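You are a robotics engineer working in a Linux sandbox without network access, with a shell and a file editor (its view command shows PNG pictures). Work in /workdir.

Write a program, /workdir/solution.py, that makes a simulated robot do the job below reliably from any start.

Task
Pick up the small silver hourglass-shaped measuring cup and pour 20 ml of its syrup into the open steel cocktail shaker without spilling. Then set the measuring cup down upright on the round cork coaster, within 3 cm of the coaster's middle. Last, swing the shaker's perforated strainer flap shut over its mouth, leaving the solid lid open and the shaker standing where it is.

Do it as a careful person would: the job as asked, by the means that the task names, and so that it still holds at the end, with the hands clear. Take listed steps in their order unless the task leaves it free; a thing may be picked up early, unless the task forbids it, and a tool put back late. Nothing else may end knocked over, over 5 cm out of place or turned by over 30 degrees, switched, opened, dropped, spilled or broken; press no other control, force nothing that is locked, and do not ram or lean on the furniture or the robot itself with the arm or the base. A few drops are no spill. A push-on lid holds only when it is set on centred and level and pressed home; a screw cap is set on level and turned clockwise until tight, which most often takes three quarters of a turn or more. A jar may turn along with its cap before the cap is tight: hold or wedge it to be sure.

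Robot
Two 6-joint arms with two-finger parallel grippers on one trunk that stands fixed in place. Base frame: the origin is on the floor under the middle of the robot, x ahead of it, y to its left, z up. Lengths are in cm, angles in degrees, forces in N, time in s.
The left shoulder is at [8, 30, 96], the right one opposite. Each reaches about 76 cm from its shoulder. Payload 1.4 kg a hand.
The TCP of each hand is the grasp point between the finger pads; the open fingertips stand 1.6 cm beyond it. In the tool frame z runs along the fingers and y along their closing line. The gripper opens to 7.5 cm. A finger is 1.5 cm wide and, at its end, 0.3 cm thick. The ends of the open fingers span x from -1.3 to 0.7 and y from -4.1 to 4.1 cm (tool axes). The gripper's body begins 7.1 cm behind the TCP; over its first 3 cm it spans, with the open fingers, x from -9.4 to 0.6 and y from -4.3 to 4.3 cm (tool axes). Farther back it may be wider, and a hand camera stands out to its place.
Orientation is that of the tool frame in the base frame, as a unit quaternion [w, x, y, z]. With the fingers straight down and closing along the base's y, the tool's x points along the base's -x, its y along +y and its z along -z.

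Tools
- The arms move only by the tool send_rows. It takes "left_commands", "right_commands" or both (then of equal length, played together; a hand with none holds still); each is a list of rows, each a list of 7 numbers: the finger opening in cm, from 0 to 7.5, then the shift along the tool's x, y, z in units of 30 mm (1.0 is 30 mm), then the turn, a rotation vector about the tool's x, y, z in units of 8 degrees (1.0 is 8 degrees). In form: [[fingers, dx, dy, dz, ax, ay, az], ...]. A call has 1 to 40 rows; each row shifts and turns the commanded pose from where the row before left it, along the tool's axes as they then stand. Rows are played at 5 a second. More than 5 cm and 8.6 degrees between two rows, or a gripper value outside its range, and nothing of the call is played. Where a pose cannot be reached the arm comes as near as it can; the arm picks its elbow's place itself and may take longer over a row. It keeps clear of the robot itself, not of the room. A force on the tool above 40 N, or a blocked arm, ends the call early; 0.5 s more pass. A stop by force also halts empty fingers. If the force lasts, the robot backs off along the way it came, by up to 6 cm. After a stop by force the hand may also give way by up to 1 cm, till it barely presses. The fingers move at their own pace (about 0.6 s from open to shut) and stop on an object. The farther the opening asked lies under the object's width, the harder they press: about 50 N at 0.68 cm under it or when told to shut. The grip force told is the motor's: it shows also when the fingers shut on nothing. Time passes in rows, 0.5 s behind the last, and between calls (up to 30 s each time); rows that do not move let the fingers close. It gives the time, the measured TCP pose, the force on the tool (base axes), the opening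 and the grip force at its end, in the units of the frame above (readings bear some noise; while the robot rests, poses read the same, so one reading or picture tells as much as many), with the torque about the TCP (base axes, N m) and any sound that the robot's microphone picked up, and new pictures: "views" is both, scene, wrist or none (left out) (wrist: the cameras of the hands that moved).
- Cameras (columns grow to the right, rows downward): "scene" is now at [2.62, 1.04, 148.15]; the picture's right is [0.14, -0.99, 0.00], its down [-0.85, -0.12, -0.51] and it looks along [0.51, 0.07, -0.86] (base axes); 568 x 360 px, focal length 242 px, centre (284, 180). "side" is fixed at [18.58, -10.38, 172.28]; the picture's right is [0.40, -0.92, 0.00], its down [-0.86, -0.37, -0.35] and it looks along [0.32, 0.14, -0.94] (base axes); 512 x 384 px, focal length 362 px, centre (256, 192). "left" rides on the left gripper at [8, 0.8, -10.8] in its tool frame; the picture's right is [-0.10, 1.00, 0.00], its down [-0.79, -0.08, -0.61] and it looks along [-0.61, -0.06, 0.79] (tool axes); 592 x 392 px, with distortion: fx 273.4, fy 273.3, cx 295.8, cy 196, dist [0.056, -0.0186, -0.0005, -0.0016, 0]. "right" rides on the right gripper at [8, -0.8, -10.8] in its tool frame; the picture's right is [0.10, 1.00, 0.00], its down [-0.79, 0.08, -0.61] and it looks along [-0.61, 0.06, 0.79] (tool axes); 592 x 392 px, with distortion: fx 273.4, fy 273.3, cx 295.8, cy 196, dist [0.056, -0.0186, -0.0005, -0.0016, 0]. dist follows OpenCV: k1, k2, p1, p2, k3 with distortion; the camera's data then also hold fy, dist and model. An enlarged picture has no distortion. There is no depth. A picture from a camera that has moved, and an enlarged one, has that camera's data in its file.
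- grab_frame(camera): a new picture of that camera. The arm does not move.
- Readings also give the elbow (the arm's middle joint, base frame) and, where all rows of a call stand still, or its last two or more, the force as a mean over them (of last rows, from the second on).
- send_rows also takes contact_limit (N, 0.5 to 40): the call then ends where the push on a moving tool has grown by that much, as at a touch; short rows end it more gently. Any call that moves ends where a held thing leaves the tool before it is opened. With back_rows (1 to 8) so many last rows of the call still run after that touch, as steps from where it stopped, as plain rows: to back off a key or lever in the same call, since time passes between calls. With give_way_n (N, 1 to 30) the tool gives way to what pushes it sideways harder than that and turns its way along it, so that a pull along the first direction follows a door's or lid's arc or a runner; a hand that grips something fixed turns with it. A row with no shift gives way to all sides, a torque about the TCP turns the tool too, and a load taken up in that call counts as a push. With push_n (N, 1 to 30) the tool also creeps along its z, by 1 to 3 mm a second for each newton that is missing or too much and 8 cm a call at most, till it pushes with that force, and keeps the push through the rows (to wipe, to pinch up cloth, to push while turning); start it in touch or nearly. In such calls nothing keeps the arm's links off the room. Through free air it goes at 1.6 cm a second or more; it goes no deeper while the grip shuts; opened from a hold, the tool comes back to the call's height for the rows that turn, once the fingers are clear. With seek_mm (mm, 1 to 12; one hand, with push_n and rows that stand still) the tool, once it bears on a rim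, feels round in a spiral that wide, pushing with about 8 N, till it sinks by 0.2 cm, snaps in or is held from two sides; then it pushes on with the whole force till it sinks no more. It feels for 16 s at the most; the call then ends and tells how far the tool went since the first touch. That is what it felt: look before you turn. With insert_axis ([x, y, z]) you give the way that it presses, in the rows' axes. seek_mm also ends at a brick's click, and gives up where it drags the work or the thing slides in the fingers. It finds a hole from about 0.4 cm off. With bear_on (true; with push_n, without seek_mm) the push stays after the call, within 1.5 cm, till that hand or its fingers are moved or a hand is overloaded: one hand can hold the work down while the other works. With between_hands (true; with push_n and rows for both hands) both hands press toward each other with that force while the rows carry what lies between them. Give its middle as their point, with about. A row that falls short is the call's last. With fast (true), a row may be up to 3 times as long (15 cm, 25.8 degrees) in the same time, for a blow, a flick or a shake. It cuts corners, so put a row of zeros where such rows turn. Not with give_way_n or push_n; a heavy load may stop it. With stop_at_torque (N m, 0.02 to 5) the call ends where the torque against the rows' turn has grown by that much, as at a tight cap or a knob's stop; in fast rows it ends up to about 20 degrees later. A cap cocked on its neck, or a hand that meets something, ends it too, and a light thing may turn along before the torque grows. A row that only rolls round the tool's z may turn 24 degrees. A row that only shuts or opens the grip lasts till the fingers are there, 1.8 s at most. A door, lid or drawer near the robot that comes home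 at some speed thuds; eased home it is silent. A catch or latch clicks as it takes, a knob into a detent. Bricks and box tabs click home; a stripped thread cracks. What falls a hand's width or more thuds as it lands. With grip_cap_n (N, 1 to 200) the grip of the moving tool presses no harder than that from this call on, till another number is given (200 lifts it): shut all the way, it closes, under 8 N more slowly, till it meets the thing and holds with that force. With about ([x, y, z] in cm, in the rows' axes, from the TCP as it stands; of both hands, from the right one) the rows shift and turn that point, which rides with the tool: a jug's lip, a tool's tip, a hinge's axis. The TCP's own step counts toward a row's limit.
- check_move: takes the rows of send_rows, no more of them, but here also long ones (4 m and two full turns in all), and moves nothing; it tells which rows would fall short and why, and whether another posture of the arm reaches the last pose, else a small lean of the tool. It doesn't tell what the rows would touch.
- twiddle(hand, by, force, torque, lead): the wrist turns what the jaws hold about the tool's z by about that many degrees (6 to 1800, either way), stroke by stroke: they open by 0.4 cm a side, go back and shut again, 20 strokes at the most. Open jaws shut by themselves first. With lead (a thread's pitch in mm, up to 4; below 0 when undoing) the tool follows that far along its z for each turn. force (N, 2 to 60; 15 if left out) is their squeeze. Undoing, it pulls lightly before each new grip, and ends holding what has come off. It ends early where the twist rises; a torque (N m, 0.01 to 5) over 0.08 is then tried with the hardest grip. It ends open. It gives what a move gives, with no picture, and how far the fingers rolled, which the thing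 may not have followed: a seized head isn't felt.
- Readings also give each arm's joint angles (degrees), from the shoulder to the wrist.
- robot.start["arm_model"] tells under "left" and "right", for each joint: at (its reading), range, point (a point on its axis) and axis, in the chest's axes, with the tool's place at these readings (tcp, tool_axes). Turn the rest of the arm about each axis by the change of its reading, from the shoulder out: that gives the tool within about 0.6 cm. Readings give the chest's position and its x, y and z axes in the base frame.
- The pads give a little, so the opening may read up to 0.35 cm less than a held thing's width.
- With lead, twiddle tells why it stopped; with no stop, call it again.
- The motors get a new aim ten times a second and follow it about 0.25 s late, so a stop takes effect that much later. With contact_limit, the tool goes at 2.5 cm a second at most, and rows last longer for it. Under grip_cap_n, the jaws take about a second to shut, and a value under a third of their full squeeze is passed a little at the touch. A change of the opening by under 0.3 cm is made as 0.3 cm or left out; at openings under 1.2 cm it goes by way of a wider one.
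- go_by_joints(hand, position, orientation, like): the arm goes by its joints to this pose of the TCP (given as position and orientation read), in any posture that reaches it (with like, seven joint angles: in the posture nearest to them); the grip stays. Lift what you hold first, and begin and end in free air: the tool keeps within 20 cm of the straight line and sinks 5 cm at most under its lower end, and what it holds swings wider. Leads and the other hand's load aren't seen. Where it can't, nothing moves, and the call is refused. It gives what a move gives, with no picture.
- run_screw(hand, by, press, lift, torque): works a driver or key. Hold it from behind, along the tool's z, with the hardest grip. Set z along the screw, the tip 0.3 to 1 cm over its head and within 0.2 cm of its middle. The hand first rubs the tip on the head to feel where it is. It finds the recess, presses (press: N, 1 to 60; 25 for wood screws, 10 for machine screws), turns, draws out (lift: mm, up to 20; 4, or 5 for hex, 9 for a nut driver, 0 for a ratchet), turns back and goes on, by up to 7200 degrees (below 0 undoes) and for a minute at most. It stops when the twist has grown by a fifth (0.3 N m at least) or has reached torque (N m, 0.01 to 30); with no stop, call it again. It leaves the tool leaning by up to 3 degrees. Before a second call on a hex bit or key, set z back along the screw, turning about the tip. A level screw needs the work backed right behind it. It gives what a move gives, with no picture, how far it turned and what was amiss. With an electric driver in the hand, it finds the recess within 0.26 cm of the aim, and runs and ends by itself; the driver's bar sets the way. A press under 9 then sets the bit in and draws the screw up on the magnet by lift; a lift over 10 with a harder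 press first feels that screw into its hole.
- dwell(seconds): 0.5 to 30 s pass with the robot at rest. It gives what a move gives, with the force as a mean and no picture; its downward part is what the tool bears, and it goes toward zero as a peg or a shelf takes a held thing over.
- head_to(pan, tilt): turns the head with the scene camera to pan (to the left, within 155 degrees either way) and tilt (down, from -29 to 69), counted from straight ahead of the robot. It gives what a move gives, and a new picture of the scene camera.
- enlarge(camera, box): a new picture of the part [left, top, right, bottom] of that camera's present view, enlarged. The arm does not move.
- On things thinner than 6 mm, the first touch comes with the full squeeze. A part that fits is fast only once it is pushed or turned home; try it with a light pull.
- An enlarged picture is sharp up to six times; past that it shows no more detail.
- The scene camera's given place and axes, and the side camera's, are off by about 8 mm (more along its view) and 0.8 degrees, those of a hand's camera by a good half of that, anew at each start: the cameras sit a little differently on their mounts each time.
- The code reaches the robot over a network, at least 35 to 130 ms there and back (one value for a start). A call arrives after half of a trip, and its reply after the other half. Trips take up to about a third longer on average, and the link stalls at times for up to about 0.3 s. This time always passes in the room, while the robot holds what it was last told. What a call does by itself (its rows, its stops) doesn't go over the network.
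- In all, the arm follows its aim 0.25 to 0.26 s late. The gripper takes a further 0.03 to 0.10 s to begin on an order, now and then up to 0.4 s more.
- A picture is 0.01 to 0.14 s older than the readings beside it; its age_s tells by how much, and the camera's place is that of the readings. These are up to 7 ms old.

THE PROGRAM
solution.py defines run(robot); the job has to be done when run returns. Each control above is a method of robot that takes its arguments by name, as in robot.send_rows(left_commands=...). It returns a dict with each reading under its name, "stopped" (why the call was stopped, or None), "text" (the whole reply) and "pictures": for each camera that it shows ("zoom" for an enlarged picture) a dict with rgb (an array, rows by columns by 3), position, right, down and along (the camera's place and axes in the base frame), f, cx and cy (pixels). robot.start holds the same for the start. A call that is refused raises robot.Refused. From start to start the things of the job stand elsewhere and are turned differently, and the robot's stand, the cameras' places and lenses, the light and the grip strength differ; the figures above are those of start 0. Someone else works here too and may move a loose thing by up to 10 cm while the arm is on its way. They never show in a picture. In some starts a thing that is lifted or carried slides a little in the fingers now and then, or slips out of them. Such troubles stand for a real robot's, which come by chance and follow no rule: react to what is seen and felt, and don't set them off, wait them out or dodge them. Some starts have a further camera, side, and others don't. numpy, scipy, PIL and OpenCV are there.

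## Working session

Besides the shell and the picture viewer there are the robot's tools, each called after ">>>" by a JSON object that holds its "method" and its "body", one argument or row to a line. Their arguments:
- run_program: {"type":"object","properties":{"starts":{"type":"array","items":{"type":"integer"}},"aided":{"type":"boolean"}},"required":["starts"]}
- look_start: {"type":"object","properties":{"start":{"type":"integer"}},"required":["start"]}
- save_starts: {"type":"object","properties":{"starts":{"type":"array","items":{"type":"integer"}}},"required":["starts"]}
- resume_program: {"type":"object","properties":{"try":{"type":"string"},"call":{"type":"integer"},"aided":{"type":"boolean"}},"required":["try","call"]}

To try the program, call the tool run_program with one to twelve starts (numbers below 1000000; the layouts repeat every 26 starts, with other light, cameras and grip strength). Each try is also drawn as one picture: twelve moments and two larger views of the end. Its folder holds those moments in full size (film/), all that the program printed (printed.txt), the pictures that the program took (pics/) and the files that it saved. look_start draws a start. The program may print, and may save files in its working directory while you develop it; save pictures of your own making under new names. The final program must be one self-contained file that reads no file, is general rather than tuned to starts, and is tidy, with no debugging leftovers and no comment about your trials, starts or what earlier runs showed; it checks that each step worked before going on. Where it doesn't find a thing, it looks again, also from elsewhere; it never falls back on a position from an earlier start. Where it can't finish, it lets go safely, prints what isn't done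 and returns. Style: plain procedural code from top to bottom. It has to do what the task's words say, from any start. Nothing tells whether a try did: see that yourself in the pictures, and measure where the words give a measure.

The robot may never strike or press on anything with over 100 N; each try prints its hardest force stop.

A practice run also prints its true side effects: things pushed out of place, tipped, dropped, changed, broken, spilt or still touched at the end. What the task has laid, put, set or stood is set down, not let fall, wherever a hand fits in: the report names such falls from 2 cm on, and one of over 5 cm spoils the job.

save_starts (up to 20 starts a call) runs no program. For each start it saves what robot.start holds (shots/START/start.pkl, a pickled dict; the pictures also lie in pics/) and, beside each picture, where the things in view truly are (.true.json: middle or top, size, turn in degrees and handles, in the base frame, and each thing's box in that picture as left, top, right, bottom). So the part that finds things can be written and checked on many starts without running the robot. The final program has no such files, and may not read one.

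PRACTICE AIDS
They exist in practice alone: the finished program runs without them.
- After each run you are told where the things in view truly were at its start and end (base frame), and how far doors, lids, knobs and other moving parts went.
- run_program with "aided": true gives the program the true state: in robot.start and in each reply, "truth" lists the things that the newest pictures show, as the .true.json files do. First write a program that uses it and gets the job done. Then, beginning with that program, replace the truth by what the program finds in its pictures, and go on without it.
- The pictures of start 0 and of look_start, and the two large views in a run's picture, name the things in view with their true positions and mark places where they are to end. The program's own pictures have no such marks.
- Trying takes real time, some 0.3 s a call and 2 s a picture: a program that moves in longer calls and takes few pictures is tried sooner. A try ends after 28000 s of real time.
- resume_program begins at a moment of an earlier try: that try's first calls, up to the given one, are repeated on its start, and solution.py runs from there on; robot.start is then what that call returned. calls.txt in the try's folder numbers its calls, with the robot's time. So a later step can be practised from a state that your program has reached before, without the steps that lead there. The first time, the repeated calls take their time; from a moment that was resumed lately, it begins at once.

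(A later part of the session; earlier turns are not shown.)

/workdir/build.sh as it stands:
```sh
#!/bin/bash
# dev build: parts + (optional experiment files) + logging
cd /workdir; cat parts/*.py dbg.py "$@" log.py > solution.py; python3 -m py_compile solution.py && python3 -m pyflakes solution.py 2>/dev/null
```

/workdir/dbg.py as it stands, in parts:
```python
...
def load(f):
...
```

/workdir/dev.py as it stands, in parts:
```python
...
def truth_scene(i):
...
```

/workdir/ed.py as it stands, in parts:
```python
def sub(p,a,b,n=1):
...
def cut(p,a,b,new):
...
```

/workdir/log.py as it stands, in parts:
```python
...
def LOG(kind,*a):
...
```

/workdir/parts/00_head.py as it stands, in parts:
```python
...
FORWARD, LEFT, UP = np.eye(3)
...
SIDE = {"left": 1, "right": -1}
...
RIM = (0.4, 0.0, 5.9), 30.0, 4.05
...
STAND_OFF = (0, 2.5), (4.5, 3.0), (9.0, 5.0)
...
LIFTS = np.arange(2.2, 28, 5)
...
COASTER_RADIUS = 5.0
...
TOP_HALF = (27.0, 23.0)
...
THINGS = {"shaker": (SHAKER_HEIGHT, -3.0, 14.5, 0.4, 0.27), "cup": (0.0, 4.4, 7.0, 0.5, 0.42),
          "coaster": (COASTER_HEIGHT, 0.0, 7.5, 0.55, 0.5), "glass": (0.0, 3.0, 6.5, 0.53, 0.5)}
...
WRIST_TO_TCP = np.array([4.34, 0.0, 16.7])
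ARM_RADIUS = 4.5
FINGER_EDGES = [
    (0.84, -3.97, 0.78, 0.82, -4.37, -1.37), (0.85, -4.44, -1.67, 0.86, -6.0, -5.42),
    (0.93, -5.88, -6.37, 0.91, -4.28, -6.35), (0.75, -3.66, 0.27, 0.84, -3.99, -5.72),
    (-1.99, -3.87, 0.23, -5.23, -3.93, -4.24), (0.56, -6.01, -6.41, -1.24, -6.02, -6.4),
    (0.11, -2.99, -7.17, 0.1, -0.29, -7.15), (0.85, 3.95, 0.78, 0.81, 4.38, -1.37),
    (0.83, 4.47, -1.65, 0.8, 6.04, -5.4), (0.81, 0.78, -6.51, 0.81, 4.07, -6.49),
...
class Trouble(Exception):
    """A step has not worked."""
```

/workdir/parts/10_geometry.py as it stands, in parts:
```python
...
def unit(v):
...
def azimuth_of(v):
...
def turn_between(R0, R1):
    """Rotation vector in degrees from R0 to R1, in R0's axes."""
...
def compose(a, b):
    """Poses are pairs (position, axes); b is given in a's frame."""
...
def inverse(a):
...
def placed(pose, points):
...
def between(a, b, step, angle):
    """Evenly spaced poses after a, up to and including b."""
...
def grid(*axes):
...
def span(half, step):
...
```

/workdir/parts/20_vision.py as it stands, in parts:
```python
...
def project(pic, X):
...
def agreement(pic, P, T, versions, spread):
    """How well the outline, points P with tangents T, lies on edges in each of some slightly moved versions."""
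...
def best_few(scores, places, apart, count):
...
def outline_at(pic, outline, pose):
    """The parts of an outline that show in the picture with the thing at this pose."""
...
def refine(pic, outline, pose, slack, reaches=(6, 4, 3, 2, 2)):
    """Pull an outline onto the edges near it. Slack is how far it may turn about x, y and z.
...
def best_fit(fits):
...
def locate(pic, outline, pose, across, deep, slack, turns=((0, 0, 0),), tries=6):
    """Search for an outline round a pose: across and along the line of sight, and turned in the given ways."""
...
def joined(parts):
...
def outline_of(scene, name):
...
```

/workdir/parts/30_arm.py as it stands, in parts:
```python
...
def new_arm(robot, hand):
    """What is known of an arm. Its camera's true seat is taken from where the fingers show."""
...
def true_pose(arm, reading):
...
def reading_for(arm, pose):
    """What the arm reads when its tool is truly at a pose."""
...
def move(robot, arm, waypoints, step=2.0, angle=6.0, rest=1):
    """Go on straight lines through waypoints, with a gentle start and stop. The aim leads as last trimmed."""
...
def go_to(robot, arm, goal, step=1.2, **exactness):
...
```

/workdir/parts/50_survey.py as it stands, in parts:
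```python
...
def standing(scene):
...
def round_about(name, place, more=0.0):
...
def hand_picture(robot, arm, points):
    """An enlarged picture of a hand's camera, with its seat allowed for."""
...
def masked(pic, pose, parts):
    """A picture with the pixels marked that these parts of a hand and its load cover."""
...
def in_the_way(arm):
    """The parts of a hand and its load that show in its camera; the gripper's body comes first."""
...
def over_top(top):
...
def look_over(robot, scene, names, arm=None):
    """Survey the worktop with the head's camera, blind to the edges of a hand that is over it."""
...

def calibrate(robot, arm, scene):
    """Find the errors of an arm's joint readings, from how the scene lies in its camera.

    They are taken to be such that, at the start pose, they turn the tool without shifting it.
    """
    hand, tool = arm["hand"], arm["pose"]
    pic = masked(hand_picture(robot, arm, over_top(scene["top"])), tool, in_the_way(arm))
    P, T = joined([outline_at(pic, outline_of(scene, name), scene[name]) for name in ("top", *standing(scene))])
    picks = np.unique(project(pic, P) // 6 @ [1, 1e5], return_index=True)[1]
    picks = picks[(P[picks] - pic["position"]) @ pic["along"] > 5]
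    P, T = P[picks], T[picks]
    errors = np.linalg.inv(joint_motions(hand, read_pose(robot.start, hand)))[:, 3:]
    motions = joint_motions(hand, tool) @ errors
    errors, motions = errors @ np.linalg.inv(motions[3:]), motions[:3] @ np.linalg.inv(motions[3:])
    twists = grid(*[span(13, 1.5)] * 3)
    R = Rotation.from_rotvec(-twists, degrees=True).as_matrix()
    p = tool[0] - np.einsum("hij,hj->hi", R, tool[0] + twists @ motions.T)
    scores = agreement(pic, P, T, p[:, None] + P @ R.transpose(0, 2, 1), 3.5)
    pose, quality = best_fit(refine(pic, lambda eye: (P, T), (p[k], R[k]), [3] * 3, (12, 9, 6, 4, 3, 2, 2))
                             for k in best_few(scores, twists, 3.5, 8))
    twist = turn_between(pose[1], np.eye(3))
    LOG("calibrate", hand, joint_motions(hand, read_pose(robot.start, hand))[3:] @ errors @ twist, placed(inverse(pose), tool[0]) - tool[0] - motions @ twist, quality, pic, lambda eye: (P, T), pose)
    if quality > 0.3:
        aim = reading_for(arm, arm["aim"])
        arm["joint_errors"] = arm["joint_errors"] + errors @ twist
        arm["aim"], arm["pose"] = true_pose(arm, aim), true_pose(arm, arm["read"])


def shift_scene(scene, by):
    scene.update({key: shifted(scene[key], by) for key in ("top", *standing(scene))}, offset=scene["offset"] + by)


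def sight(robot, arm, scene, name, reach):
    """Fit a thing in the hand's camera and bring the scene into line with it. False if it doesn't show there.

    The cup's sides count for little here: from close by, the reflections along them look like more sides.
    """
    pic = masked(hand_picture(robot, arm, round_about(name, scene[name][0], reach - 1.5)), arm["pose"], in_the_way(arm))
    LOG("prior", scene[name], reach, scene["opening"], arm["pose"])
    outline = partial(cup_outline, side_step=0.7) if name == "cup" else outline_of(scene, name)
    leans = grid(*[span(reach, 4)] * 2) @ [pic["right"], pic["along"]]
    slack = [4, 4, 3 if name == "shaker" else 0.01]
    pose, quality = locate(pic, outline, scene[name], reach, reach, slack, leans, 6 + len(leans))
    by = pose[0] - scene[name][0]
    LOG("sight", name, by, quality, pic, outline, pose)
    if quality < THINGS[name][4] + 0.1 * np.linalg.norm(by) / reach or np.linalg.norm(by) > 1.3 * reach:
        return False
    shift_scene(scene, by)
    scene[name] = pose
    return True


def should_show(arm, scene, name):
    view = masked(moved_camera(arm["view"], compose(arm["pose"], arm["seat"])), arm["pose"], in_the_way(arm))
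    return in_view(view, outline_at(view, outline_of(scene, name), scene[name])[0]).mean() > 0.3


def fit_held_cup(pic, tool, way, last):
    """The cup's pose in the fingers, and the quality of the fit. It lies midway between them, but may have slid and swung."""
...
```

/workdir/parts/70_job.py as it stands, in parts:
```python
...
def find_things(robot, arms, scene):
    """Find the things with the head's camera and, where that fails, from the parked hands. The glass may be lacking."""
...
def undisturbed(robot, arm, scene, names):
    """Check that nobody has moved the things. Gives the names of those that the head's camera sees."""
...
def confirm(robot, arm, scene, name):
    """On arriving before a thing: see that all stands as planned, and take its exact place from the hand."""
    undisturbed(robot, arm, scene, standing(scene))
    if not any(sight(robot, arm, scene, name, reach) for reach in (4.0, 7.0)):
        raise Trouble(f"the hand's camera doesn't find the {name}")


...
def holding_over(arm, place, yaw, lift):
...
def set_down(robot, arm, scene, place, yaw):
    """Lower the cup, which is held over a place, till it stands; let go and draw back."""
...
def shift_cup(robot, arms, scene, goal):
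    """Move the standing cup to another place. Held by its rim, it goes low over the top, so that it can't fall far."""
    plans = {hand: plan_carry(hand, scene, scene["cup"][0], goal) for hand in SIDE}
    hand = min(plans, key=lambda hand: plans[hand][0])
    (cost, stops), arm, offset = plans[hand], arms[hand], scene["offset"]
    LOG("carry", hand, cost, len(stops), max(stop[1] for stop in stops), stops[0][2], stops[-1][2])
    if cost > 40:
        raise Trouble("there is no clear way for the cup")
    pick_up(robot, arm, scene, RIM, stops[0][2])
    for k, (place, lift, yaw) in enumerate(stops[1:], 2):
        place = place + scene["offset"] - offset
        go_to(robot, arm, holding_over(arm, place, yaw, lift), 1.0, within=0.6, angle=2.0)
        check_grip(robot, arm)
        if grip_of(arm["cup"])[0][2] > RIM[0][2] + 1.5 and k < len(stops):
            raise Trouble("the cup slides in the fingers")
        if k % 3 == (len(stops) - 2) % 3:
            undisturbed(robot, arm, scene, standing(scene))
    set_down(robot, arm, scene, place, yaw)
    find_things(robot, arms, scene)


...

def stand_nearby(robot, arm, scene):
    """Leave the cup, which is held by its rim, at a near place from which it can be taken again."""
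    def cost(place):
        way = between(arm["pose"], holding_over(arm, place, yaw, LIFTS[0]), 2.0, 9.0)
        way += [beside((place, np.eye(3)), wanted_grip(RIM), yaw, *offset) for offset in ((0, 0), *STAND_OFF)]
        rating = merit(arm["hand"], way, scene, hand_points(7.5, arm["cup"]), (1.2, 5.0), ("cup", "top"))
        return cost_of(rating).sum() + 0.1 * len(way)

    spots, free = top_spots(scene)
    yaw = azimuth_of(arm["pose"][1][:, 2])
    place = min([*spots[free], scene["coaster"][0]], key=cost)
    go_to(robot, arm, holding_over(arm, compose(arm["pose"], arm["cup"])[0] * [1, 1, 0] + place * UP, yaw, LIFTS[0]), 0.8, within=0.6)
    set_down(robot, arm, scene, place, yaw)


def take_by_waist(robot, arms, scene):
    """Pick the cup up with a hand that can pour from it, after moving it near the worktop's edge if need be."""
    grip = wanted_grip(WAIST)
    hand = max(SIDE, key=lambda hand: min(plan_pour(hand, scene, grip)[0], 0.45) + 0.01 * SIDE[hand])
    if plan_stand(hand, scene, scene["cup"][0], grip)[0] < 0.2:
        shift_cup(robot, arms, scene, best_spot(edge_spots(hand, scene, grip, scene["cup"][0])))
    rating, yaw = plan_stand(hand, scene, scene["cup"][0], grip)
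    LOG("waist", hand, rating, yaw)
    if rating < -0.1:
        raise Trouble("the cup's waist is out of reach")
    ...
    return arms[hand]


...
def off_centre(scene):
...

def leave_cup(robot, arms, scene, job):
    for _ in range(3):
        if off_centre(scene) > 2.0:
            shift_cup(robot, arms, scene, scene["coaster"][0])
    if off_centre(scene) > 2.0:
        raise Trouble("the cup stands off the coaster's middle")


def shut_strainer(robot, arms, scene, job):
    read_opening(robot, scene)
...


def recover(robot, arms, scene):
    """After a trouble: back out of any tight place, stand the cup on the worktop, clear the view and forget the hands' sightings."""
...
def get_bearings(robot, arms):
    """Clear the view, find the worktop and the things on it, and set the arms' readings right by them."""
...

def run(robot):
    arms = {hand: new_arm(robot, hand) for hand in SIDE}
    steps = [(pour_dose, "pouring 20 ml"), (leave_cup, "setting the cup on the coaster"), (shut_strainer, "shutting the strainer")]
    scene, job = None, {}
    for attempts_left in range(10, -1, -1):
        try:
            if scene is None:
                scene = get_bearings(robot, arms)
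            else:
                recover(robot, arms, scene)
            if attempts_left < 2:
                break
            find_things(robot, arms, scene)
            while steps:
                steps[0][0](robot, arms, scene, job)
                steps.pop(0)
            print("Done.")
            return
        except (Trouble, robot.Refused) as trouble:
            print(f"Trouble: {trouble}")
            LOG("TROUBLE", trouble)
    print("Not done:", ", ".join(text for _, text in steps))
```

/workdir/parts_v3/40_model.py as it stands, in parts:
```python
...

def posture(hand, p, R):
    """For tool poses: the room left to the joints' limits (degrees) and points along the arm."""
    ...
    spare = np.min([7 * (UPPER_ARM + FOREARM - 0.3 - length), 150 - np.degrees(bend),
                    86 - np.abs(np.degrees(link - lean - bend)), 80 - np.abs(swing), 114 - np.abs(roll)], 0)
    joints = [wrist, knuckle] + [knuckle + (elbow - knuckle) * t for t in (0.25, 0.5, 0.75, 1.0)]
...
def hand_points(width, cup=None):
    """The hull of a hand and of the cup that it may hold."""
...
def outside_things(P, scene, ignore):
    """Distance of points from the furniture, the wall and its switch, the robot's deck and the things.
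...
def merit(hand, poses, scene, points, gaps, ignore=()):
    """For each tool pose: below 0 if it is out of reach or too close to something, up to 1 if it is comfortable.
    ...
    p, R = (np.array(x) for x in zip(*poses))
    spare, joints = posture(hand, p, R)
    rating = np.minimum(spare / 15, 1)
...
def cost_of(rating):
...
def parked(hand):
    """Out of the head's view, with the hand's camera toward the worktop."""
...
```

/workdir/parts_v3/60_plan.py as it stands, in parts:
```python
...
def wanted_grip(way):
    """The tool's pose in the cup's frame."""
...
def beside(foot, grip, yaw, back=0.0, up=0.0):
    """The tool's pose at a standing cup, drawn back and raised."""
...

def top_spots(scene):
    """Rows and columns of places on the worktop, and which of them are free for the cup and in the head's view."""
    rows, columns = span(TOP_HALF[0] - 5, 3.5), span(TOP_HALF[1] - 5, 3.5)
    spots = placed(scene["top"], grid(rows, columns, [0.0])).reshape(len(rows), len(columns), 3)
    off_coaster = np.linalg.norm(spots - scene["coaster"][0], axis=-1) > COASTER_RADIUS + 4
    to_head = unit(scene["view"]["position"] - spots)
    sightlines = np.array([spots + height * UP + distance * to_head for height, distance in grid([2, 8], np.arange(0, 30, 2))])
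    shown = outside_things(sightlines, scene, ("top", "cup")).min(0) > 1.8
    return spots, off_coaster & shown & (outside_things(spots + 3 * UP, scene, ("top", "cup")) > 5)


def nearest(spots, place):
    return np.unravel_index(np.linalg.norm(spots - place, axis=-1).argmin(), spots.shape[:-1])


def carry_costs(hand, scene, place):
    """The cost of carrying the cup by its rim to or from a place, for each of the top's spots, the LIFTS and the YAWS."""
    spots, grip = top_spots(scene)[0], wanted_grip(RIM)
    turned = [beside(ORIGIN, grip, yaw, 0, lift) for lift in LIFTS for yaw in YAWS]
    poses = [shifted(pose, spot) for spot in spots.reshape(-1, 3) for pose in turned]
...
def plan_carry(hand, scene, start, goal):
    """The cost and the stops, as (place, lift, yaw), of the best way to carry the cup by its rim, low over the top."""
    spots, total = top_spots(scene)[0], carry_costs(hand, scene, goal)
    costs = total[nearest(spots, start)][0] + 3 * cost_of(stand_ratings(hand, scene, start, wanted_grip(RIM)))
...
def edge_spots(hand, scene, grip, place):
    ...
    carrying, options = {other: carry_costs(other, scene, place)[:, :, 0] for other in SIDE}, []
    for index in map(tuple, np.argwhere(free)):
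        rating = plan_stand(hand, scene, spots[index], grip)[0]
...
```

```bash
cd /workdir; export OMP_NUM_THREADS=1; cp -r parts parts_v4; cat ed.py; cat > e14.py <<'E'
from ed import *
sub('00','''ARM_RADIUS = 4.5
''','''ARM_RADIUS = 4.5
# The errors of the joints' readings go together so that they turn the tool but hardly shift it. These are the left arm's,
# for each degree by which its parked tool is turned about x, y and z.
ERROR_PATTERN = np.array([(-0.46, -0.25, 0.24, -0.49, -0.9, -0.19), (0.03, 0.5, -0.81, 1.24, -0.35, 0.14),
                          (-0.15, -0.36, 0.44, -0.67, -0.27, -1.19)])
''')
cut('50','def calibrate','def shift_scene','''def calibrate(robot, arm, scene):
    """Find the errors of a parked arm's joint readings, from how the scene lies in its camera."""
    hand, tool = arm["hand"], arm["pose"]
    pic = masked(hand_picture(robot, arm, over_top(scene["top"])), tool, in_the_way(arm))
    P, T = joined([outline_at(pic, outline_of(scene, name), scene[name]) for name in ("top", *standing(scene))])
    picks = np.unique(project(pic, P) // 6 @ [1, 1e5], return_index=True)[1]
    picks = picks[(P[picks] - pic["position"]) @ pic["along"] > 5]
    P, T = P[picks], T[picks]
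    twists = grid(*[span(13, 1.5)] * 3)
    R = Rotation.from_rotvec(twists, degrees=True).as_matrix()
    p = tool[0] - R @ tool[0]
    scores = agreement(pic, P, T, p[:, None] + P @ R.transpose(0, 2, 1), 3.5)
    pose, quality = best_fit(refine(pic, lambda eye: (P, T), (p[k], R[k]), [3] * 3, (12, 9, 6, 4, 3, 2, 2))
                             for k in best_few(scores, twists, 3.5, 8))
    LOG("calibrate2", hand, turn_between(pose[1], np.eye(3)), placed(inverse(pose), tool[0]) - tool[0], quality, pic, lambda eye: (P, T), pose)
    if quality > 0.3:
        aim, side = reading_for(arm, arm["aim"]), SIDE[hand]
        twist = turn_between(pose[1], np.eye(3)) * [side, 1, side]
        arm["joint_errors"] += twist @ ERROR_PATTERN * [side, 1, 1, 1, side, side]
        arm["aim"], arm["pose"] = true_pose(arm, aim), true_pose(arm, arm["read"])
    scene[hand + " wrist error"] = arm["joint_errors"][3]


''')
cut('50','def sight','def should_show','''def sight(robot, arm, scene, name, reach):
    """Fit a thing in the hand's camera and bring the scene into line with it. False if it doesn't show there.

    The cup's sides count for little in the search: from close by, the reflections along them look like more sides.
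    """
    last, outline, fits = scene[name], outline_of(scene, name), []
    pic = masked(hand_picture(robot, arm, round_about(name, last[0], reach - 1.5)), arm["pose"], in_the_way(arm))
    LOG("prior", last, reach, scene["opening"], arm["pose"], arm["read"])
    sought = partial(cup_outline, side_step=0.7) if name == "cup" else outline
    slack = [4, 4, 3 if name == "shaker" else 0.01]
    for within in (1.5, reach) if reach > 2 else (reach,):
        leans = grid(*[span(within, 4)] * 2) @ [pic["right"], pic["along"]]
        pose, quality = locate(pic, sought, last, within, within, slack, leans, 6 + len(leans))
        quality = (quality + refine(pic, outline, pose, [0.01] * 3, (2,))[1]) / 2
        fits.append((pose, quality - 0.1 * np.linalg.norm(pose[0] - last[0]) / reach))
    pose, quality = best_fit(fits)
    by = pose[0] - last[0]
    LOG("sight", name, by, quality, pic, outline, pose)
    if quality < THINGS[name][4] or np.linalg.norm(by) > 1.3 * reach:
        return False
    shift_scene(scene, by)
    scene[name] = pose
    return True


''')
sub('40','def posture(hand, p, R):','def posture(hand, p, R, wrist_error=0.0):')
sub('40','''86 - np.abs(np.degrees(link - lean - bend)), 80 - np.abs(swing), 114 - np.abs(roll)], 0)''','''86 - np.abs(np.degrees(link - lean - bend) - wrist_error), 80 - np.abs(swing), 114 - np.abs(roll)], 0)''')
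sub('40','spare, joints = posture(hand, p, R)','spare, joints = posture(hand, p, R, scene.get(hand + " wrist error", 0.0))')
sub('70','''    undisturbed(robot, arm, scene, standing(scene))
    if not any(sight(robot, arm, scene, name, reach) for reach in (4.0, 7.0)):
''','''    seen_from_above = name in undisturbed(robot, arm, scene, standing(scene))
    if not (sight(robot, arm, scene, name, 4.0) or seen_from_above and sight(robot, arm, scene, name, 7.0)):
''')
sub('70','RIM[0][2] + 1.5 and','RIM[0][2] + 1.0 and')
cut('60','def top_spots','def nearest','''def top_spots(scene):
    """Rows and columns of places on the worktop."""
    rows, columns = span(TOP_HALF[0] - 5, 3.5), span(TOP_HALF[1] - 5, 3.5)
    return placed(scene["top"], grid(rows, columns, [0.0])).reshape(len(rows), len(columns), 3)


def off_coaster(scene, spots):
    return np.linalg.norm(spots - scene["coaster"][0], axis=-1) > COASTER_RADIUS + 4


def in_the_open(scene, spots):
    """Which places on the worktop are away from the things and in the head's view."""
    to_head = unit(scene["view"]["position"] - spots)
    sightlines = np.array([spots + height * UP + distance * to_head for height, distance in grid([2, 8], np.arange(0, 30, 2))])
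    shown = outside_things(sightlines, scene, ("top", "cup")).min(0) > 1.8
    return shown & (outside_things(spots + 3 * UP, scene, ("top", "cup")) > 5)


''')
sub('60','spots, grip = top_spots(scene)[0], wanted_grip(RIM)','spots, grip = top_spots(scene), wanted_grip(RIM)')
sub('60','spots, total = top_spots(scene)[0], carry_costs','spots, total = top_spots(scene), carry_costs')
sub('60','''    spots, free = top_spots(scene)
    carrying''','''    spots = top_spots(scene)
    carrying''')
sub('60','np.argwhere(free)','np.argwhere(off_coaster(scene, spots) & in_the_open(scene, spots))')
cut('70','def stand_nearby','def take_by_waist','''def stand_nearby(robot, arm, scene):
    """Leave the cup, which is held by its rim, as near as may be, at a place from which it can be taken again."""
    def cost(place):
        way = between(arm["pose"], holding_over(arm, place, yaw, LIFTS[0]), 2.0, 9.0)
        way += [beside((place, np.eye(3)), wanted_grip(RIM), yaw, *offset) for offset in ((0, 0), *STAND_OFF)]
        rating = merit(arm["hand"], way, scene, hand_points(7.5, arm["cup"]), (1.2, 5.0), ("cup", "top"))
        return 3 * cost_of(rating.min()) + 0.25 * np.linalg.norm(place - here) + 2 * (not in_the_open(scene, place))

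    yaw, foot = azimuth_of(arm["pose"][1][:, 2]), compose(arm["pose"], arm["cup"])[0]
    here = np.r_[foot[:2], scene["top"][0][2]]
    spots = here + grid(span(18, 2), span(18, 2), [0.0])
    on_top = (np.abs(placed(inverse(scene["top"]), spots)[:, :2]) < np.subtract(TOP_HALF, 4)).all(1)
    place = min([*spots[on_top & off_coaster(scene, spots)], scene["coaster"][0]], key=cost)
    LOG("nearby", here, place, cost(place))
    lift = max(LIFTS[0] + 1.5, foot[2] - place[2])
    if np.linalg.norm(place - here) > 1:
        go_to(robot, arm, holding_over(arm, here, yaw, lift), 0.8, within=0.6)
        move(robot, arm, [holding_over(arm, place, yaw, lift)], 1.0)
    set_down(robot, arm, scene, place, yaw)


''')
E
python3 e14.py; ./build.sh
```

```text
def sub(p,a,b,n=1):
    p='/workdir/parts/'+[f for f in __import__('os').listdir('/workdir/parts') if f.startswith(p)][0]
    s=open(p).read(); assert s.count(a)>=1,(p,a); open(p,'w').write(s.replace(a,b) if n==0 else s.replace(a,b,n))
def cut(p,a,b,new):
    p='/workdir/parts/'+[f for f in __import__('os').listdir('/workdir/parts') if f.startswith(p)][0]
    s=open(p).read(); i=s.index(a); j=s.index(b,i) if b else len(s); open(p,'w').write(s[:i]+new+s[j:])
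```

```bash
cd /workdir; export OMP_NUM_THREADS=1; cat > e15.py <<'E'
from ed import *
cut('70','def leave_cup','def shut_strainer','''def leave_cup(robot, arms, scene, job):
    for _ in range(3):
        if off_centre(scene) > job.get("leeway", 2.0):
            shift_cup(robot, arms, scene, scene["coaster"][0])
    if off_centre(scene) > job.setdefault("leeway", 2.6):
        raise Trouble("the cup stands off the coaster's middle")


''')
sub('70','''def recover(''','''def check_cup(robot, arms, scene, job):
    look_over(robot, scene, ["coaster", "cup"])
    if off_centre(scene) > job["leeway"]:
        raise Trouble("the cup no longer stands in the coaster's middle")


def recover(''')
cut('70','def run(robot)',None,'''def run(robot):
    """After a trouble the steps go on from the pouring or, once that is done, from the coaster."""
    arms = {hand: new_arm(robot, hand) for hand in SIDE}
    steps = [(pour_dose, "pouring 20 ml"), (leave_cup, "setting the cup on the coaster"), (shut_strainer, "shutting the strainer"),
             (check_cup, "seeing that the cup is still on the coaster")]
    scene, job, step = None, {}, 0
    for attempts_left in range(15, -1, -1):
        try:
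            if scene is None:
                scene = get_bearings(robot, arms)
            else:
                recover(robot, arms, scene)
            if attempts_left < 2:
                break
            find_things(robot, arms, scene)
            for step in range(min(step, 1), len(steps)):
                steps[step][0](robot, arms, scene, job)
            print("Done.")
            return
        except (Trouble, robot.Refused) as trouble:
            print(f"Trouble: {trouble}")
            LOG("TROUBLE", trouble)
    print("Not done:", ", ".join(text for _, text in steps[step:]))
''')
E
python3 e15.py; ./build.sh; cat > t71.py <<'E'
# offline: new calibrate on logged pictures
from dev import *
import gzip,re
for d in sorted(glob.glob('runs/029_*'))+['runs/026_start17','runs/025_start16','runs/026_start5']:
    L=[l for l in open(d+'/log.txt') if ' calibrate ' in l]
    s=int(d.split('start')[1]); st=pickle.load(open('shots/%d/start.pkl'%(s%26),'rb'))
    for l in L:
        h=l.split()[2]; n=int(l.split('#')[1]); pic,pose,prior,tr,t=pickle.load(gzip.open(d+'/calibrate%02d.pkl.gz'%n))
        sc=truth_scene(s%26); tool=parked(h); tool=(tool[0]-.4*UP,tool[1])
        arm=dict(hand=h,pose=tool,read=tool,aim=tool,joint_errors=np.zeros(6),cup=None,width=7.5)
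        hand_picture=lambda *a: pic; masked=lambda p,*a:p
        def LOG(k,h,tw,sh,q,*a): print(d[5:],h,'new',tw,sh,round(q,2),'old',turn_between(pose[1],np.eye(3)))
        calibrate(None,arm,sc)
E
python3 t71.py
```

```text
Traceback (most recent call last):
  File "/workdir/t71.py", line 13, in <module>
    calibrate(None,arm,sc)
    ~~~~~~~~~^^^^^^^^^^^^^
  File "<string>", line 905, in calibrate
  File "<string>", line 778, in hand_picture
KeyError: 'seat'
```

```bash
cd /workdir; export OMP_NUM_THREADS=1; sed -i 's/hand_picture=lambda \*a: pic; masked=lambda p,\*a:p/dev.hand_picture=lambda *a: pic; dev.masked=lambda p,*a:p/; s/^        calibrate(None/        dev.LOG=LOG; calibrate(None/; s/^import gzip,re/import gzip,re,dev/' t71.py; python3 t71.py
```

```text
029_start211 left new [ 0.7   2.34 -1.52] [ 0.67  0.06 -0.23] 0.54 old [ 1.89  2.85 -1.04]
029_start211 right new [ 0.9  -1.39 -0.15] [ 0.18 -0.51  0.58] 0.62 old [ 1.17 -1.62 -0.23]
029_start3113 left new [-0.01 -0.28 -0.51] [-0.22  0.25  0.06] 0.64 old [ 0.3  -0.25  0.08]
029_start3113 right new [-1.   -1.7   0.01] [ 0.06 -0.47  0.27] 0.7 old [-1.15 -1.85 -0.05]
029_start3274 left new [ 2.19 -0.88 -2.05] [0.19 0.29 0.08] 0.62 old [ 2.55 -1.26 -2.36]
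029_start3274 right new [1.53 2.16 0.49] [-0.19  0.74  0.11] 0.6 old [ 1.79  2.25 -0.65]
029_start4004 left new [-4.17  1.29  0.46] [0.39 0.03 0.24] 0.61 old [-3.92  1.6   0.96]
029_start4004 right new [ 0.49  1.12 -0.05] [-0.13  0.63 -0.1 ] 0.6 old [ 0.57  0.85 -0.03]
029_start4116 left new [ 0.16  1.13 -2.81] [ 0.41 -0.01  0.01] 0.58 old [ 0.02  1.08 -2.43]
029_start4116 right new [3.49 8.16 1.86] [-0.14  1.86 -0.5 ] 0.56 old [4.46 8.39 1.93]
029_start4228 left new [-0.12 -1.5  -1.37] [ 0.13 -0.03  0.25] 0.68 old [-0.34 -1.3  -1.24]
029_start4228 right new [-1.87 -4.62  0.28] [ 0.16 -0.95  0.97] 0.6 old [-1.16 -4.45  0.22]
029_start4333 left new [-5.35  3.06  1.56] [-0.12 -0.59 -0.04] 0.58 old [-5.18  2.76  2.04]
029_start4333 right new [ 0.57  2.41 -1.32] [-0.3  -0.12  0.14] 0.71 old [ 0.83  2.34 -1.26]
029_start4454 left new [ 0.35  0.87 -2.7 ] [0.45 0.2  0.01] 0.61 old [ 0.67  0.6  -2.49]
029_start4454 right new [4.57 8.18 2.42] [ 0.57  1.6  -0.97] 0.63 old [4.64 7.92 1.46]
029_start4555 left new [-4.19  2.87  4.99] [-0.25  0.05  0.35] 0.64 old [-4.23  3.38  4.9 ]
029_start4555 right new [-0.26 -0.86 -2.86] [-0.52 -0.27  0.47] 0.57 old [-0.25 -0.82 -2.49]
029_start533 left new [-1.48 -3.33  0.96] [-0.    0.86  0.99] 0.61 old [-1.06 -3.69  0.75]
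029_start533 right new [-2.82 -2.99  4.1 ] [ 0.38 -0.4   0.41] 0.69 old [-2.51 -2.94  2.38]
026_start17 left new [-4.84  4.69  0.76] [ 0.81 -0.27  0.42] 0.62 old [-4.75  5.1   0.53]
026_start17 right new [ 0.65  2.56 -1.1 ] [-0.25  0.01  0.23] 0.7 old [ 0.48  2.02 -1.53]
025_start16 left new [-0.34 -1.36 -1.64] [0.06 0.05 0.53] 0.61 old [-0.22 -1.54 -2.49]
025_start16 right new [-2.11 -4.53  0.33] [ 0.1  -1.05  1.05] 0.65 old [-1.84 -4.67 -1.13]
026_start5 left new [-4.05  3.07  4.97] [-0.24  0.03  0.33] 0.62 old [-4.24  3.36  3.96]
026_start5 right new [ 0.07 -0.52 -2.3 ] [-0.15 -0.44  0.45] 0.64 old [ 0.79 -0.22 -3.41]
```

>>> {"method": "run_program", "body": {
  "starts": [4454,4116,4004,3113,16,17,5,18],
  "aided": true
}}

```text
start 4454: the program ran to its end; ended at 272 s after 235 calls; force stops 0; side effects: none; picture: runs/030_start4454/film.png
truly, at the start (base frame, cm): jigger middle [35.1, 5.2, 76.4], turned -62.0 degrees; left cocktail shaker middle [70.6, 6.9, 79.9], turned 1.0 degrees; coaster middle [56.3, -13.7, 72.3], turned 112.0 degrees; left cocktail shaker strainer middle [74.3, 8.5, 92.5], turned to 102.0 degrees (shut 0.0, open 104.0); glasswasher start button middle [50.9, -29.7, 64.1], slid to -0.0 (shut 0.0, open 0.2); shot glass middle [64.6, 29.3, 75.0], turned 45.0 degrees; glasswasher program dial middle [31.9, -12.0, 64.7], turned to 0.0 degrees (shut 0.0, open 240.0); left cocktail shaker lid middle [66.1, 8.9, 91.9], turned to 102.1 degrees (shut 0.0, open 104.0)
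truly, at the end (base frame, cm): jigger middle [56.8, -13.9, 77.0], turned -42.0 degrees; left cocktail shaker middle [70.6, 6.9, 79.9], turned 2.0 degrees; coaster middle [56.3, -13.7, 72.3], turned 112.0 degrees; left cocktail shaker strainer middle [70.2, 5.0, 87.5], turned to 0.3 degrees (shut 0.0, open 104.0); glasswasher program dial middle [31.9, -12.0, 64.7], turned to 0.0 degrees (shut 0.0, open 240.0); glasswasher start button middle [50.9, -29.7, 64.1], slid to -0.0 (shut 0.0, open 0.2); shot glass middle [64.6, 29.3, 75.0], turned 45.0 degrees; glasswasher power button middle [25.4, -4.3, 64.1], slid to -0.0 (shut 0.0, open 0.2); left cocktail shaker lid middle [66.0, 9.0, 91.8], turned to 104.0 degrees (shut 0.0, open 104.0)
truly, parts that move: left cocktail shaker strainer turns from 0 (shut) to 104 (open) degrees: 102 at the start, 0.3 to 102.2 on the way, 0.3 at the end; glasswasher start button slides from 0 (shut) to 2 (open) mm: -0 at the start, -0 to -0 on the way, -0 at the end; glasswasher program dial turns from 0 (shut) to 240 (open) degrees: 0 at the start, 0 to 0 on the way, 0 at the end; left cocktail shaker lid turns from 0 (shut) to 104 (open) degrees: 102.1 at the start, 102.1 to 104 on the way, 104 at the end; glasswasher door turns from 0 (shut) to 88 (open) degrees: -0 at the start, -0 to -0 on the way, -0 at the end; machine isolator switch turns from 0 (shut) to 90 (open) degrees: 90 at the start, 90 to 90 on the way, 90 at the end; glasswasher power button slides from 0 (shut) to 2 (open) mm: -0 at the start, -0 to -0 on the way, -0 at the end
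Trouble: the left arm didn't get through: it fell short
Done.
real 797 s

start 4116: the program ran to its end; ended at 289 s after 240 calls; force stops 0; side effects: none; picture: runs/030_start4116/film.png
truly, at the start (base frame, cm): jigger middle [35.1, 5.2, 76.4], turned -62.0 degrees; left cocktail shaker middle [70.6, 6.9, 79.9], turned 1.0 degrees; coaster middle [56.3, -13.7, 72.3], turned 112.0 degrees; left cocktail shaker strainer middle [74.3, 8.5, 92.5], turned to 102.0 degrees (shut 0.0, open 104.0); glasswasher start button middle [50.9, -29.7, 64.1], slid to -0.0 (shut 0.0, open 0.2); shot glass middle [64.6, 29.3, 75.0], turned 45.0 degrees; glasswasher program dial middle [31.9, -12.0, 64.7], turned to 0.0 degrees (shut 0.0, open 240.0); left cocktail shaker lid middle [66.1, 8.9, 91.9], turned to 102.1 degrees (shut 0.0, open 104.0)
truly, at the end (base frame, cm): jigger middle [56.3, -12.5, 77.0], turned -33.0 degrees; left cocktail shaker middle [70.0, 6.5, 79.9], turned 0.0 degrees; coaster middle [56.3, -13.7, 72.3], turned 112.0 degrees; left cocktail shaker strainer middle [69.6, 4.5, 87.5], turned to 0.5 degrees (shut 0.0, open 104.0); glasswasher start button middle [50.9, -29.7, 64.1], slid to -0.0 (shut 0.0, open 0.2); glasswasher program dial middle [31.9, -12.0, 64.7], turned to 0.0 degrees (shut 0.0, open 240.0); shot glass middle [64.6, 29.3, 75.0], turned 45.0 degrees; glasswasher power button middle [25.4, -4.3, 64.1], slid to -0.0 (shut 0.0, open 0.2); left cocktail shaker lid middle [65.5, 8.7, 91.8], turned to 104.0 degrees (shut 0.0, open 104.0)
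truly, parts that move: left cocktail shaker strainer turns from 0 (shut) to 104 (open) degrees: 102 at the start, 0.5 to 102.1 on the way, 0.5 at the end; glasswasher start button slides from 0 (shut) to 2 (open) mm: -0 at the start, -0 to -0 on the way, -0 at the end; glasswasher program dial turns from 0 (shut) to 240 (open) degrees: 0 at the start, 0 to 0 on the way, 0 at the end; left cocktail shaker lid turns from 0 (shut) to 104 (open) degrees: 102.1 at the start, 102.1 to 104 on the way, 104 at the end; glasswasher door turns from 0 (shut) to 88 (open) degrees: -0 at the start, -0 to -0 on the way, -0 at the end; machine isolator switch turns from 0 (shut) to 90 (open) degrees: 90 at the start, 90 to 90 on the way, 90 at the end; glasswasher power button slides from 0 (shut) to 2 (open) mm: -0 at the start, -0 to -0 on the way, -0 at the end
Done.
real 760 s

start 4004: the program ran to its end; ended at 345 s after 281 calls; force stops 0; side effects: none; picture: runs/030_start4004/film.png
truly, at the start (base frame, cm): jigger middle [35.4, 2.0, 76.4], turned 130.0 degrees; left cocktail shaker middle [65.8, 10.9, 79.9], turned 162.0 degrees; coaster middle [60.0, -13.6, 72.3], turned -119.0 degrees; left cocktail shaker strainer middle [61.8, 10.6, 92.5], turned to 102.0 degrees (shut 0.0, open 104.0); shot glass middle [56.5, 21.7, 75.0], turned 45.0 degrees; glasswasher start button middle [47.4, -26.2, 64.1], slid to -0.0 (shut 0.0, open 0.2); glasswasher program dial middle [28.3, -8.4, 64.7], turned to 0.0 degrees (shut 0.0, open 240.0); left cocktail shaker lid middle [69.3, 7.5, 91.9], turned to 102.1 degrees (shut 0.0, open 104.0)
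truly, at the end (base frame, cm): jigger middle [60.7, -12.9, 77.0], turned 128.0 degrees; left cocktail shaker middle [65.8, 10.9, 79.9], turned 162.0 degrees; coaster middle [60.0, -13.6, 72.3], turned -119.0 degrees; left cocktail shaker strainer middle [66.8, 12.6, 87.5], turned to -0.0 degrees (shut 0.0, open 104.0); shot glass middle [56.5, 21.7, 75.0], turned 45.0 degrees; glasswasher start button middle [47.4, -26.2, 64.1], slid to -0.0 (shut 0.0, open 0.2); glasswasher program dial middle [28.3, -8.4, 64.7], turned to 0.0 degrees (shut 0.0, open 240.0)
truly, parts that move: left cocktail shaker strainer turns from 0 (shut) to 104 (open) degrees: 102 at the start, -0 to 102.1 on the way, -0 at the end; glasswasher start button slides from 0 (shut) to 2 (open) mm: -0 at the start, -0 to -0 on the way, -0 at the end; glasswasher program dial turns from 0 (shut) to 240 (open) degrees: 0 at the start, 0 to 0 on the way, 0 at the end; left cocktail shaker lid turns from 0 (shut) to 104 (open) degrees: 102.1 at the start, 102.1 to 102.9 on the way, 102.9 at the end; glasswasher door turns from 0 (shut) to 88 (open) degrees: -0 at the start, -0 to -0 on the way, -0 at the end; machine isolator switch turns from 0 (shut) to 90 (open) degrees: 90 at the start, 90 to 90 on the way, 90 at the end
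Done.
real 992 s

start 3113: the program ran to its end; ended at 431 s after 347 calls; force stops 0; side effects: none; picture: runs/030_start3113/film.png
truly, at the start (base frame, cm): jigger middle [38.1, 12.4, 76.4], turned -77.0 degrees; left cocktail shaker middle [55.5, 14.3, 79.9], turned 65.0 degrees; coaster middle [58.5, -16.2, 72.3], turned 152.0 degrees; left cocktail shaker strainer middle [55.7, 18.3, 92.5], turned to 102.0 degrees (shut 0.0, open 104.0); left cocktail shaker lid middle [51.7, 11.1, 91.9], turned to 102.1 degrees (shut 0.0, open 104.0); shot glass middle [60.4, 24.9, 75.0], turned 45.0 degrees; glasswasher start button middle [50.9, -22.6, 64.1], slid to -0.0 (shut 0.0, open 0.2); glasswasher program dial middle [31.9, -4.9, 64.7], turned to 0.0 degrees (shut 0.0, open 240.0)
truly, at the end (base frame, cm): jigger middle [59.2, -16.2, 77.0], turned -85.0 degrees; left cocktail shaker middle [55.5, 14.3, 79.9], turned 65.0 degrees; coaster middle [58.5, -16.2, 72.3], turned 152.0 degrees; left cocktail shaker strainer middle [57.1, 13.1, 87.5], turned to -0.0 degrees (shut 0.0, open 104.0); left cocktail shaker lid middle [51.7, 11.1, 91.9], turned to 102.6 degrees (shut 0.0, open 104.0); shot glass middle [60.4, 24.9, 75.0], turned 45.0 degrees; glasswasher start button middle [50.9, -22.6, 64.1], slid to -0.0 (shut 0.0, open 0.2); glasswasher program dial middle [31.9, -4.9, 64.7], turned to 0.0 degrees (shut 0.0, open 240.0)
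truly, parts that move: left cocktail shaker strainer turns from 0 (shut) to 104 (open) degrees: 102 at the start, -0 to 102 on the way, -0 at the end; left cocktail shaker lid turns from 0 (shut) to 104 (open) degrees: 102.1 at the start, 102.1 to 102.6 on the way, 102.6 at the end; glasswasher start button slides from 0 (shut) to 2 (open) mm: -0 at the start, -0 to -0 on the way, -0 at the end; glasswasher program dial turns from 0 (shut) to 240 (open) degrees: 0 at the start, 0 to 0 on the way, 0 at the end; glasswasher door turns from 0 (shut) to 88 (open) degrees: -0 at the start, -0 to -0 on the way, -0 at the end; machine isolator switch turns from 0 (shut) to 90 (open) degrees: 90 at the start, 90 to 90 on the way, 90 at the end
Done.
real 1189 s

start 16: the program ran to its end; ended at 341 s after 291 calls; force stops 0; side effects: none; picture: runs/030_start16/film.png
truly, at the start (base frame, cm): jigger middle [37.1, 3.9, 76.4], turned 82.0 degrees; left cocktail shaker middle [75.1, 13.4, 79.9], turned -2.0 degrees; coaster middle [64.1, 3.7, 72.3], turned 26.0 degrees; left cocktail shaker strainer middle [78.8, 14.8, 92.5], turned to 102.0 degrees (shut 0.0, open 104.0); shot glass middle [58.8, 30.5, 75.0], turned 45.0 degrees; glasswasher start button middle [50.9, -22.6, 64.1], slid to -0.0 (shut 0.0, open 0.2); left cocktail shaker lid middle [70.7, 15.7, 91.9], turned to 102.1 degrees (shut 0.0, open 104.0); glasswasher program dial middle [31.9, -4.9, 64.7], turned to 0.0 degrees (shut 0.0, open 240.0)
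truly, at the end (base frame, cm): jigger middle [63.4, 3.1, 77.0], turned 86.0 degrees; left cocktail shaker middle [75.0, 13.4, 79.9], turned -1.0 degrees; coaster middle [64.1, 3.7, 72.3], turned 26.0 degrees; left cocktail shaker strainer middle [74.6, 11.5, 87.5], turned to -0.0 degrees (shut 0.0, open 104.0); shot glass middle [58.8, 30.5, 75.0], turned 45.0 degrees; glasswasher start button middle [50.9, -22.6, 64.1], slid to -0.0 (shut 0.0, open 0.2)
truly, parts that move: left cocktail shaker strainer turns from 0 (shut) to 104 (open) degrees: 102 at the start, -0 to 102.1 on the way, -0 at the end; glasswasher start button slides from 0 (shut) to 2 (open) mm: -0 at the start, -0 to -0 on the way, -0 at the end; left cocktail shaker lid turns from 0 (shut) to 104 (open) degrees: 102.1 at the start, 102.1 to 104 on the way, 104 at the end; glasswasher program dial turns from 0 (shut) to 240 (open) degrees: 0 at the start, 0 to 0 on the way, 0 at the end; glasswasher door turns from 0 (shut) to 88 (open) degrees: -0 at the start, -0 to -0 on the way, -0 at the end; machine isolator switch turns from 0 (shut) to 90 (open) degrees: 90 at the start, 90 to 90 on the way, 90 at the end
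Done.
real 844 s

start 17: the program ran to its end; ended at 311 s after 266 calls; force stops 0; side effects: none; picture: runs/030_start17/film.png
truly, at the start (base frame, cm): jigger middle [51.7, 15.1, 76.4], turned 53.0 degrees; left cocktail shaker middle [59.2, 4.4, 79.9], turned -168.0 degrees; coaster middle [50.4, -12.4, 72.3], turned 104.0 degrees; left cocktail shaker strainer middle [55.8, 2.1, 92.5], turned to 102.0 degrees (shut 0.0, open 104.0); shot glass middle [62.1, 33.8, 75.0], turned 45.0 degrees; glasswasher start button middle [50.9, -22.6, 64.1], slid to -0.0 (shut 0.0, open 0.2); glasswasher program dial middle [31.9, -4.9, 64.7], turned to 0.0 degrees (shut 0.0, open 240.0); left cocktail shaker lid middle [63.9, 3.2, 91.9], turned to 102.1 degrees (shut 0.0, open 104.0)
truly, at the end (base frame, cm): jigger middle [50.6, -11.5, 77.0], turned 30.0 degrees; left cocktail shaker middle [59.2, 4.4, 79.9], turned -168.0 degrees; coaster middle [50.4, -12.4, 72.3], turned 103.0 degrees; left cocktail shaker strainer middle [59.2, 6.4, 87.5], turned to -0.0 degrees (shut 0.0, open 104.0); shot glass middle [62.1, 33.8, 75.0], turned 45.0 degrees; glasswasher start button middle [50.9, -22.6, 64.1], slid to -0.0 (shut 0.0, open 0.2); glasswasher program dial middle [31.9, -4.9, 64.7], turned to 0.0 degrees (shut 0.0, open 240.0); glasswasher power button middle [25.4, 2.8, 64.1], slid to -0.0 (shut 0.0, open 0.2)
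truly, parts that move: left cocktail shaker strainer turns from 0 (shut) to 104 (open) degrees: 102 at the start, -0 to 102 on the way, -0 at the end; glasswasher start button slides from 0 (shut) to 2 (open) mm: -0 at the start, -0 to -0 on the way, -0 at the end; glasswasher program dial turns from 0 (shut) to 240 (open) degrees: 0 at the start, 0 to 0 on the way, 0 at the end; left cocktail shaker lid turns from 0 (shut) to 104 (open) degrees: 102.1 at the start, 102.1 to 102.6 on the way, 102.6 at the end; machine isolator switch turns from 0 (shut) to 90 (open) degrees: 90 at the start, 90 to 90 on the way, 90 at the end; glasswasher door turns from 0 (shut) to 88 (open) degrees: -0 at the start, -0 to -0 on the way, -0 at the end; glasswasher power button slides from 0 (shut) to 2 (open) mm: -0 at the start, -0 to -0 on the way, -0 at the end
Done.
real 801 s

start 5: the program ran to its end; ended at 372 s after 316 calls; force stops 0; side effects: none; picture: runs/030_start5/film.png
truly, at the start (base frame, cm): jigger middle [34.0, 0.9, 76.4], turned 172.0 degrees; left cocktail shaker middle [44.9, 16.2, 79.9], turned -31.0 degrees; coaster middle [54.2, -11.2, 72.3], turned -50.0 degrees; left cocktail shaker strainer middle [48.9, 15.6, 92.5], turned to 102.0 degrees (shut 0.0, open 104.0); left cocktail shaker lid middle [42.2, 20.3, 91.9], turned to 102.1 degrees (shut 0.0, open 104.0); shot glass middle [51.8, 23.5, 75.0], turned 45.0 degrees; glasswasher start button middle [50.9, -22.6, 64.1], slid to -0.0 (shut 0.0, open 0.2); glasswasher program dial middle [31.9, -4.9, 64.7], turned to 0.0 degrees (shut 0.0, open 240.0)
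truly, at the end (base frame, cm): jigger middle [54.9, -11.3, 77.0], turned -86.0 degrees; left cocktail shaker middle [44.9, 16.2, 79.9], turned -31.0 degrees; coaster middle [54.2, -11.2, 72.3], turned -50.0 degrees; left cocktail shaker strainer middle [43.6, 14.8, 87.5], turned to -0.0 degrees (shut 0.0, open 104.0); left cocktail shaker lid middle [42.2, 20.4, 91.8], turned to 103.1 degrees (shut 0.0, open 104.0); shot glass middle [51.8, 23.5, 75.0], turned 45.0 degrees; glasswasher start button middle [50.9, -22.6, 64.1], slid to -0.0 (shut 0.0, open 0.2); glasswasher program dial middle [31.9, -4.9, 64.7], turned to 0.0 degrees (shut 0.0, open 240.0)
truly, parts that move: left cocktail shaker strainer turns from 0 (shut) to 104 (open) degrees: 102 at the start, -0 to 102.1 on the way, -0 at the end; left cocktail shaker lid turns from 0 (shut) to 104 (open) degrees: 102.1 at the start, 102.1 to 103.1 on the way, 103.1 at the end; glasswasher start button slides from 0 (shut) to 2 (open) mm: -0 at the start, -0 to -0 on the way, -0 at the end; glasswasher program dial turns from 0 (shut) to 240 (open) degrees: 0 at the start, 0 to 0 on the way, 0 at the end; glasswasher door turns from 0 (shut) to 88 (open) degrees: -0 at the start, -0 to -0 on the way, -0 at the end; glasswasher power button slides from 0 (shut) to 2 (open) mm: -0 at the start, -0 to -0 on the way, -0 at the end; machine isolator switch turns from 0 (shut) to 90 (open) degrees: 90 at the start, 90 to 90 on the way, 90 at the end
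Trouble: the cup slides in the fingers
Done.
real 1031 s

start 18: the program ran to its end; ended at 148 s after 332 calls; force stops 0; side effects: jigger tipped; spilled 25 ml or g; something was spilt; picture: runs/030_start18/film.png
truly, at the start (base frame, cm): jigger middle [27.9, 3.5, 76.4], turned 124.0 degrees; left cocktail shaker middle [46.5, -4.7, 79.9], turned -112.0 degrees; coaster middle [57.4, -17.0, 72.3], turned -79.0 degrees; left cocktail shaker strainer middle [46.5, -8.7, 92.5], turned to 102.0 degrees (shut 0.0, open 104.0); shot glass middle [47.5, 19.2, 75.0], turned 45.0 degrees; glasswasher start button middle [47.4, -26.2, 64.1], slid to -0.0 (shut 0.0, open 0.2); left cocktail shaker lid middle [50.1, -1.3, 91.9], turned to 102.1 degrees (shut 0.0, open 104.0); glasswasher program dial middle [28.3, -8.4, 64.7], turned to 0.0 degrees (shut 0.0, open 240.0)
truly, at the end (base frame, cm): jigger middle [29.0, 0.7, 74.0], turned 33.0 degrees; left cocktail shaker middle [46.5, -4.7, 79.9], turned -112.0 degrees; coaster middle [57.4, -17.0, 72.3], turned -79.0 degrees; left cocktail shaker strainer middle [46.5, -8.7, 92.5], turned to 102.0 degrees (shut 0.0, open 104.0); shot glass middle [47.5, 19.2, 75.0], turned 45.0 degrees; glasswasher start button middle [47.4, -26.2, 64.1], slid to -0.0 (shut 0.0, open 0.2); left cocktail shaker lid middle [50.1, -1.3, 91.9], turned to 102.1 degrees (shut 0.0, open 104.0); glasswasher program dial middle [28.3, -8.4, 64.7], turned to 0.0 degrees (shut 0.0, open 240.0)
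truly, parts that move: left cocktail shaker strainer turns from 0 (shut) to 104 (open) degrees: 102 at the start, 102 to 102 on the way, 102 at the end; glasswasher start button slides from 0 (shut) to 2 (open) mm: -0 at the start, -0 to -0 on the way, -0 at the end; left cocktail shaker lid turns from 0 (shut) to 104 (open) degrees: 102.1 at the start, 102.1 to 102.1 on the way, 102.1 at the end; glasswasher program dial turns from 0 (shut) to 240 (open) degrees: 0 at the start, 0 to 0 on the way, 0 at the end; glasswasher power button slides from 0 (shut) to 2 (open) mm: -0 at the start, -0 to -0 on the way, -0 at the end; glasswasher door turns from 0 (shut) to 88 (open) degrees: -0 at the start, -0 to -0 on the way, -0 at the end
Trouble: the left arm didn't get through: stopped in row 6 (left hand): the held thing left the tool; the commanded pose is now the measured one
Trouble: can't find the cup
Trouble: can't find the cup
Trouble: can't find the cup
Trouble: the cup has gone from before the fingers
Trouble: can't find the cup
Trouble: can't find the cup
Trouble: the cup has gone from before the fingers
Trouble: can't find the cup
Trouble: can't find the cup
Trouble: can't find the cup
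Trouble: can't find the cup
Trouble: can't find the cup
Trouble: can't find the cup
Not done: setting the cup on the coaster, shutting the strainer, seeing that the cup is still on the coaster
real 811 s
```

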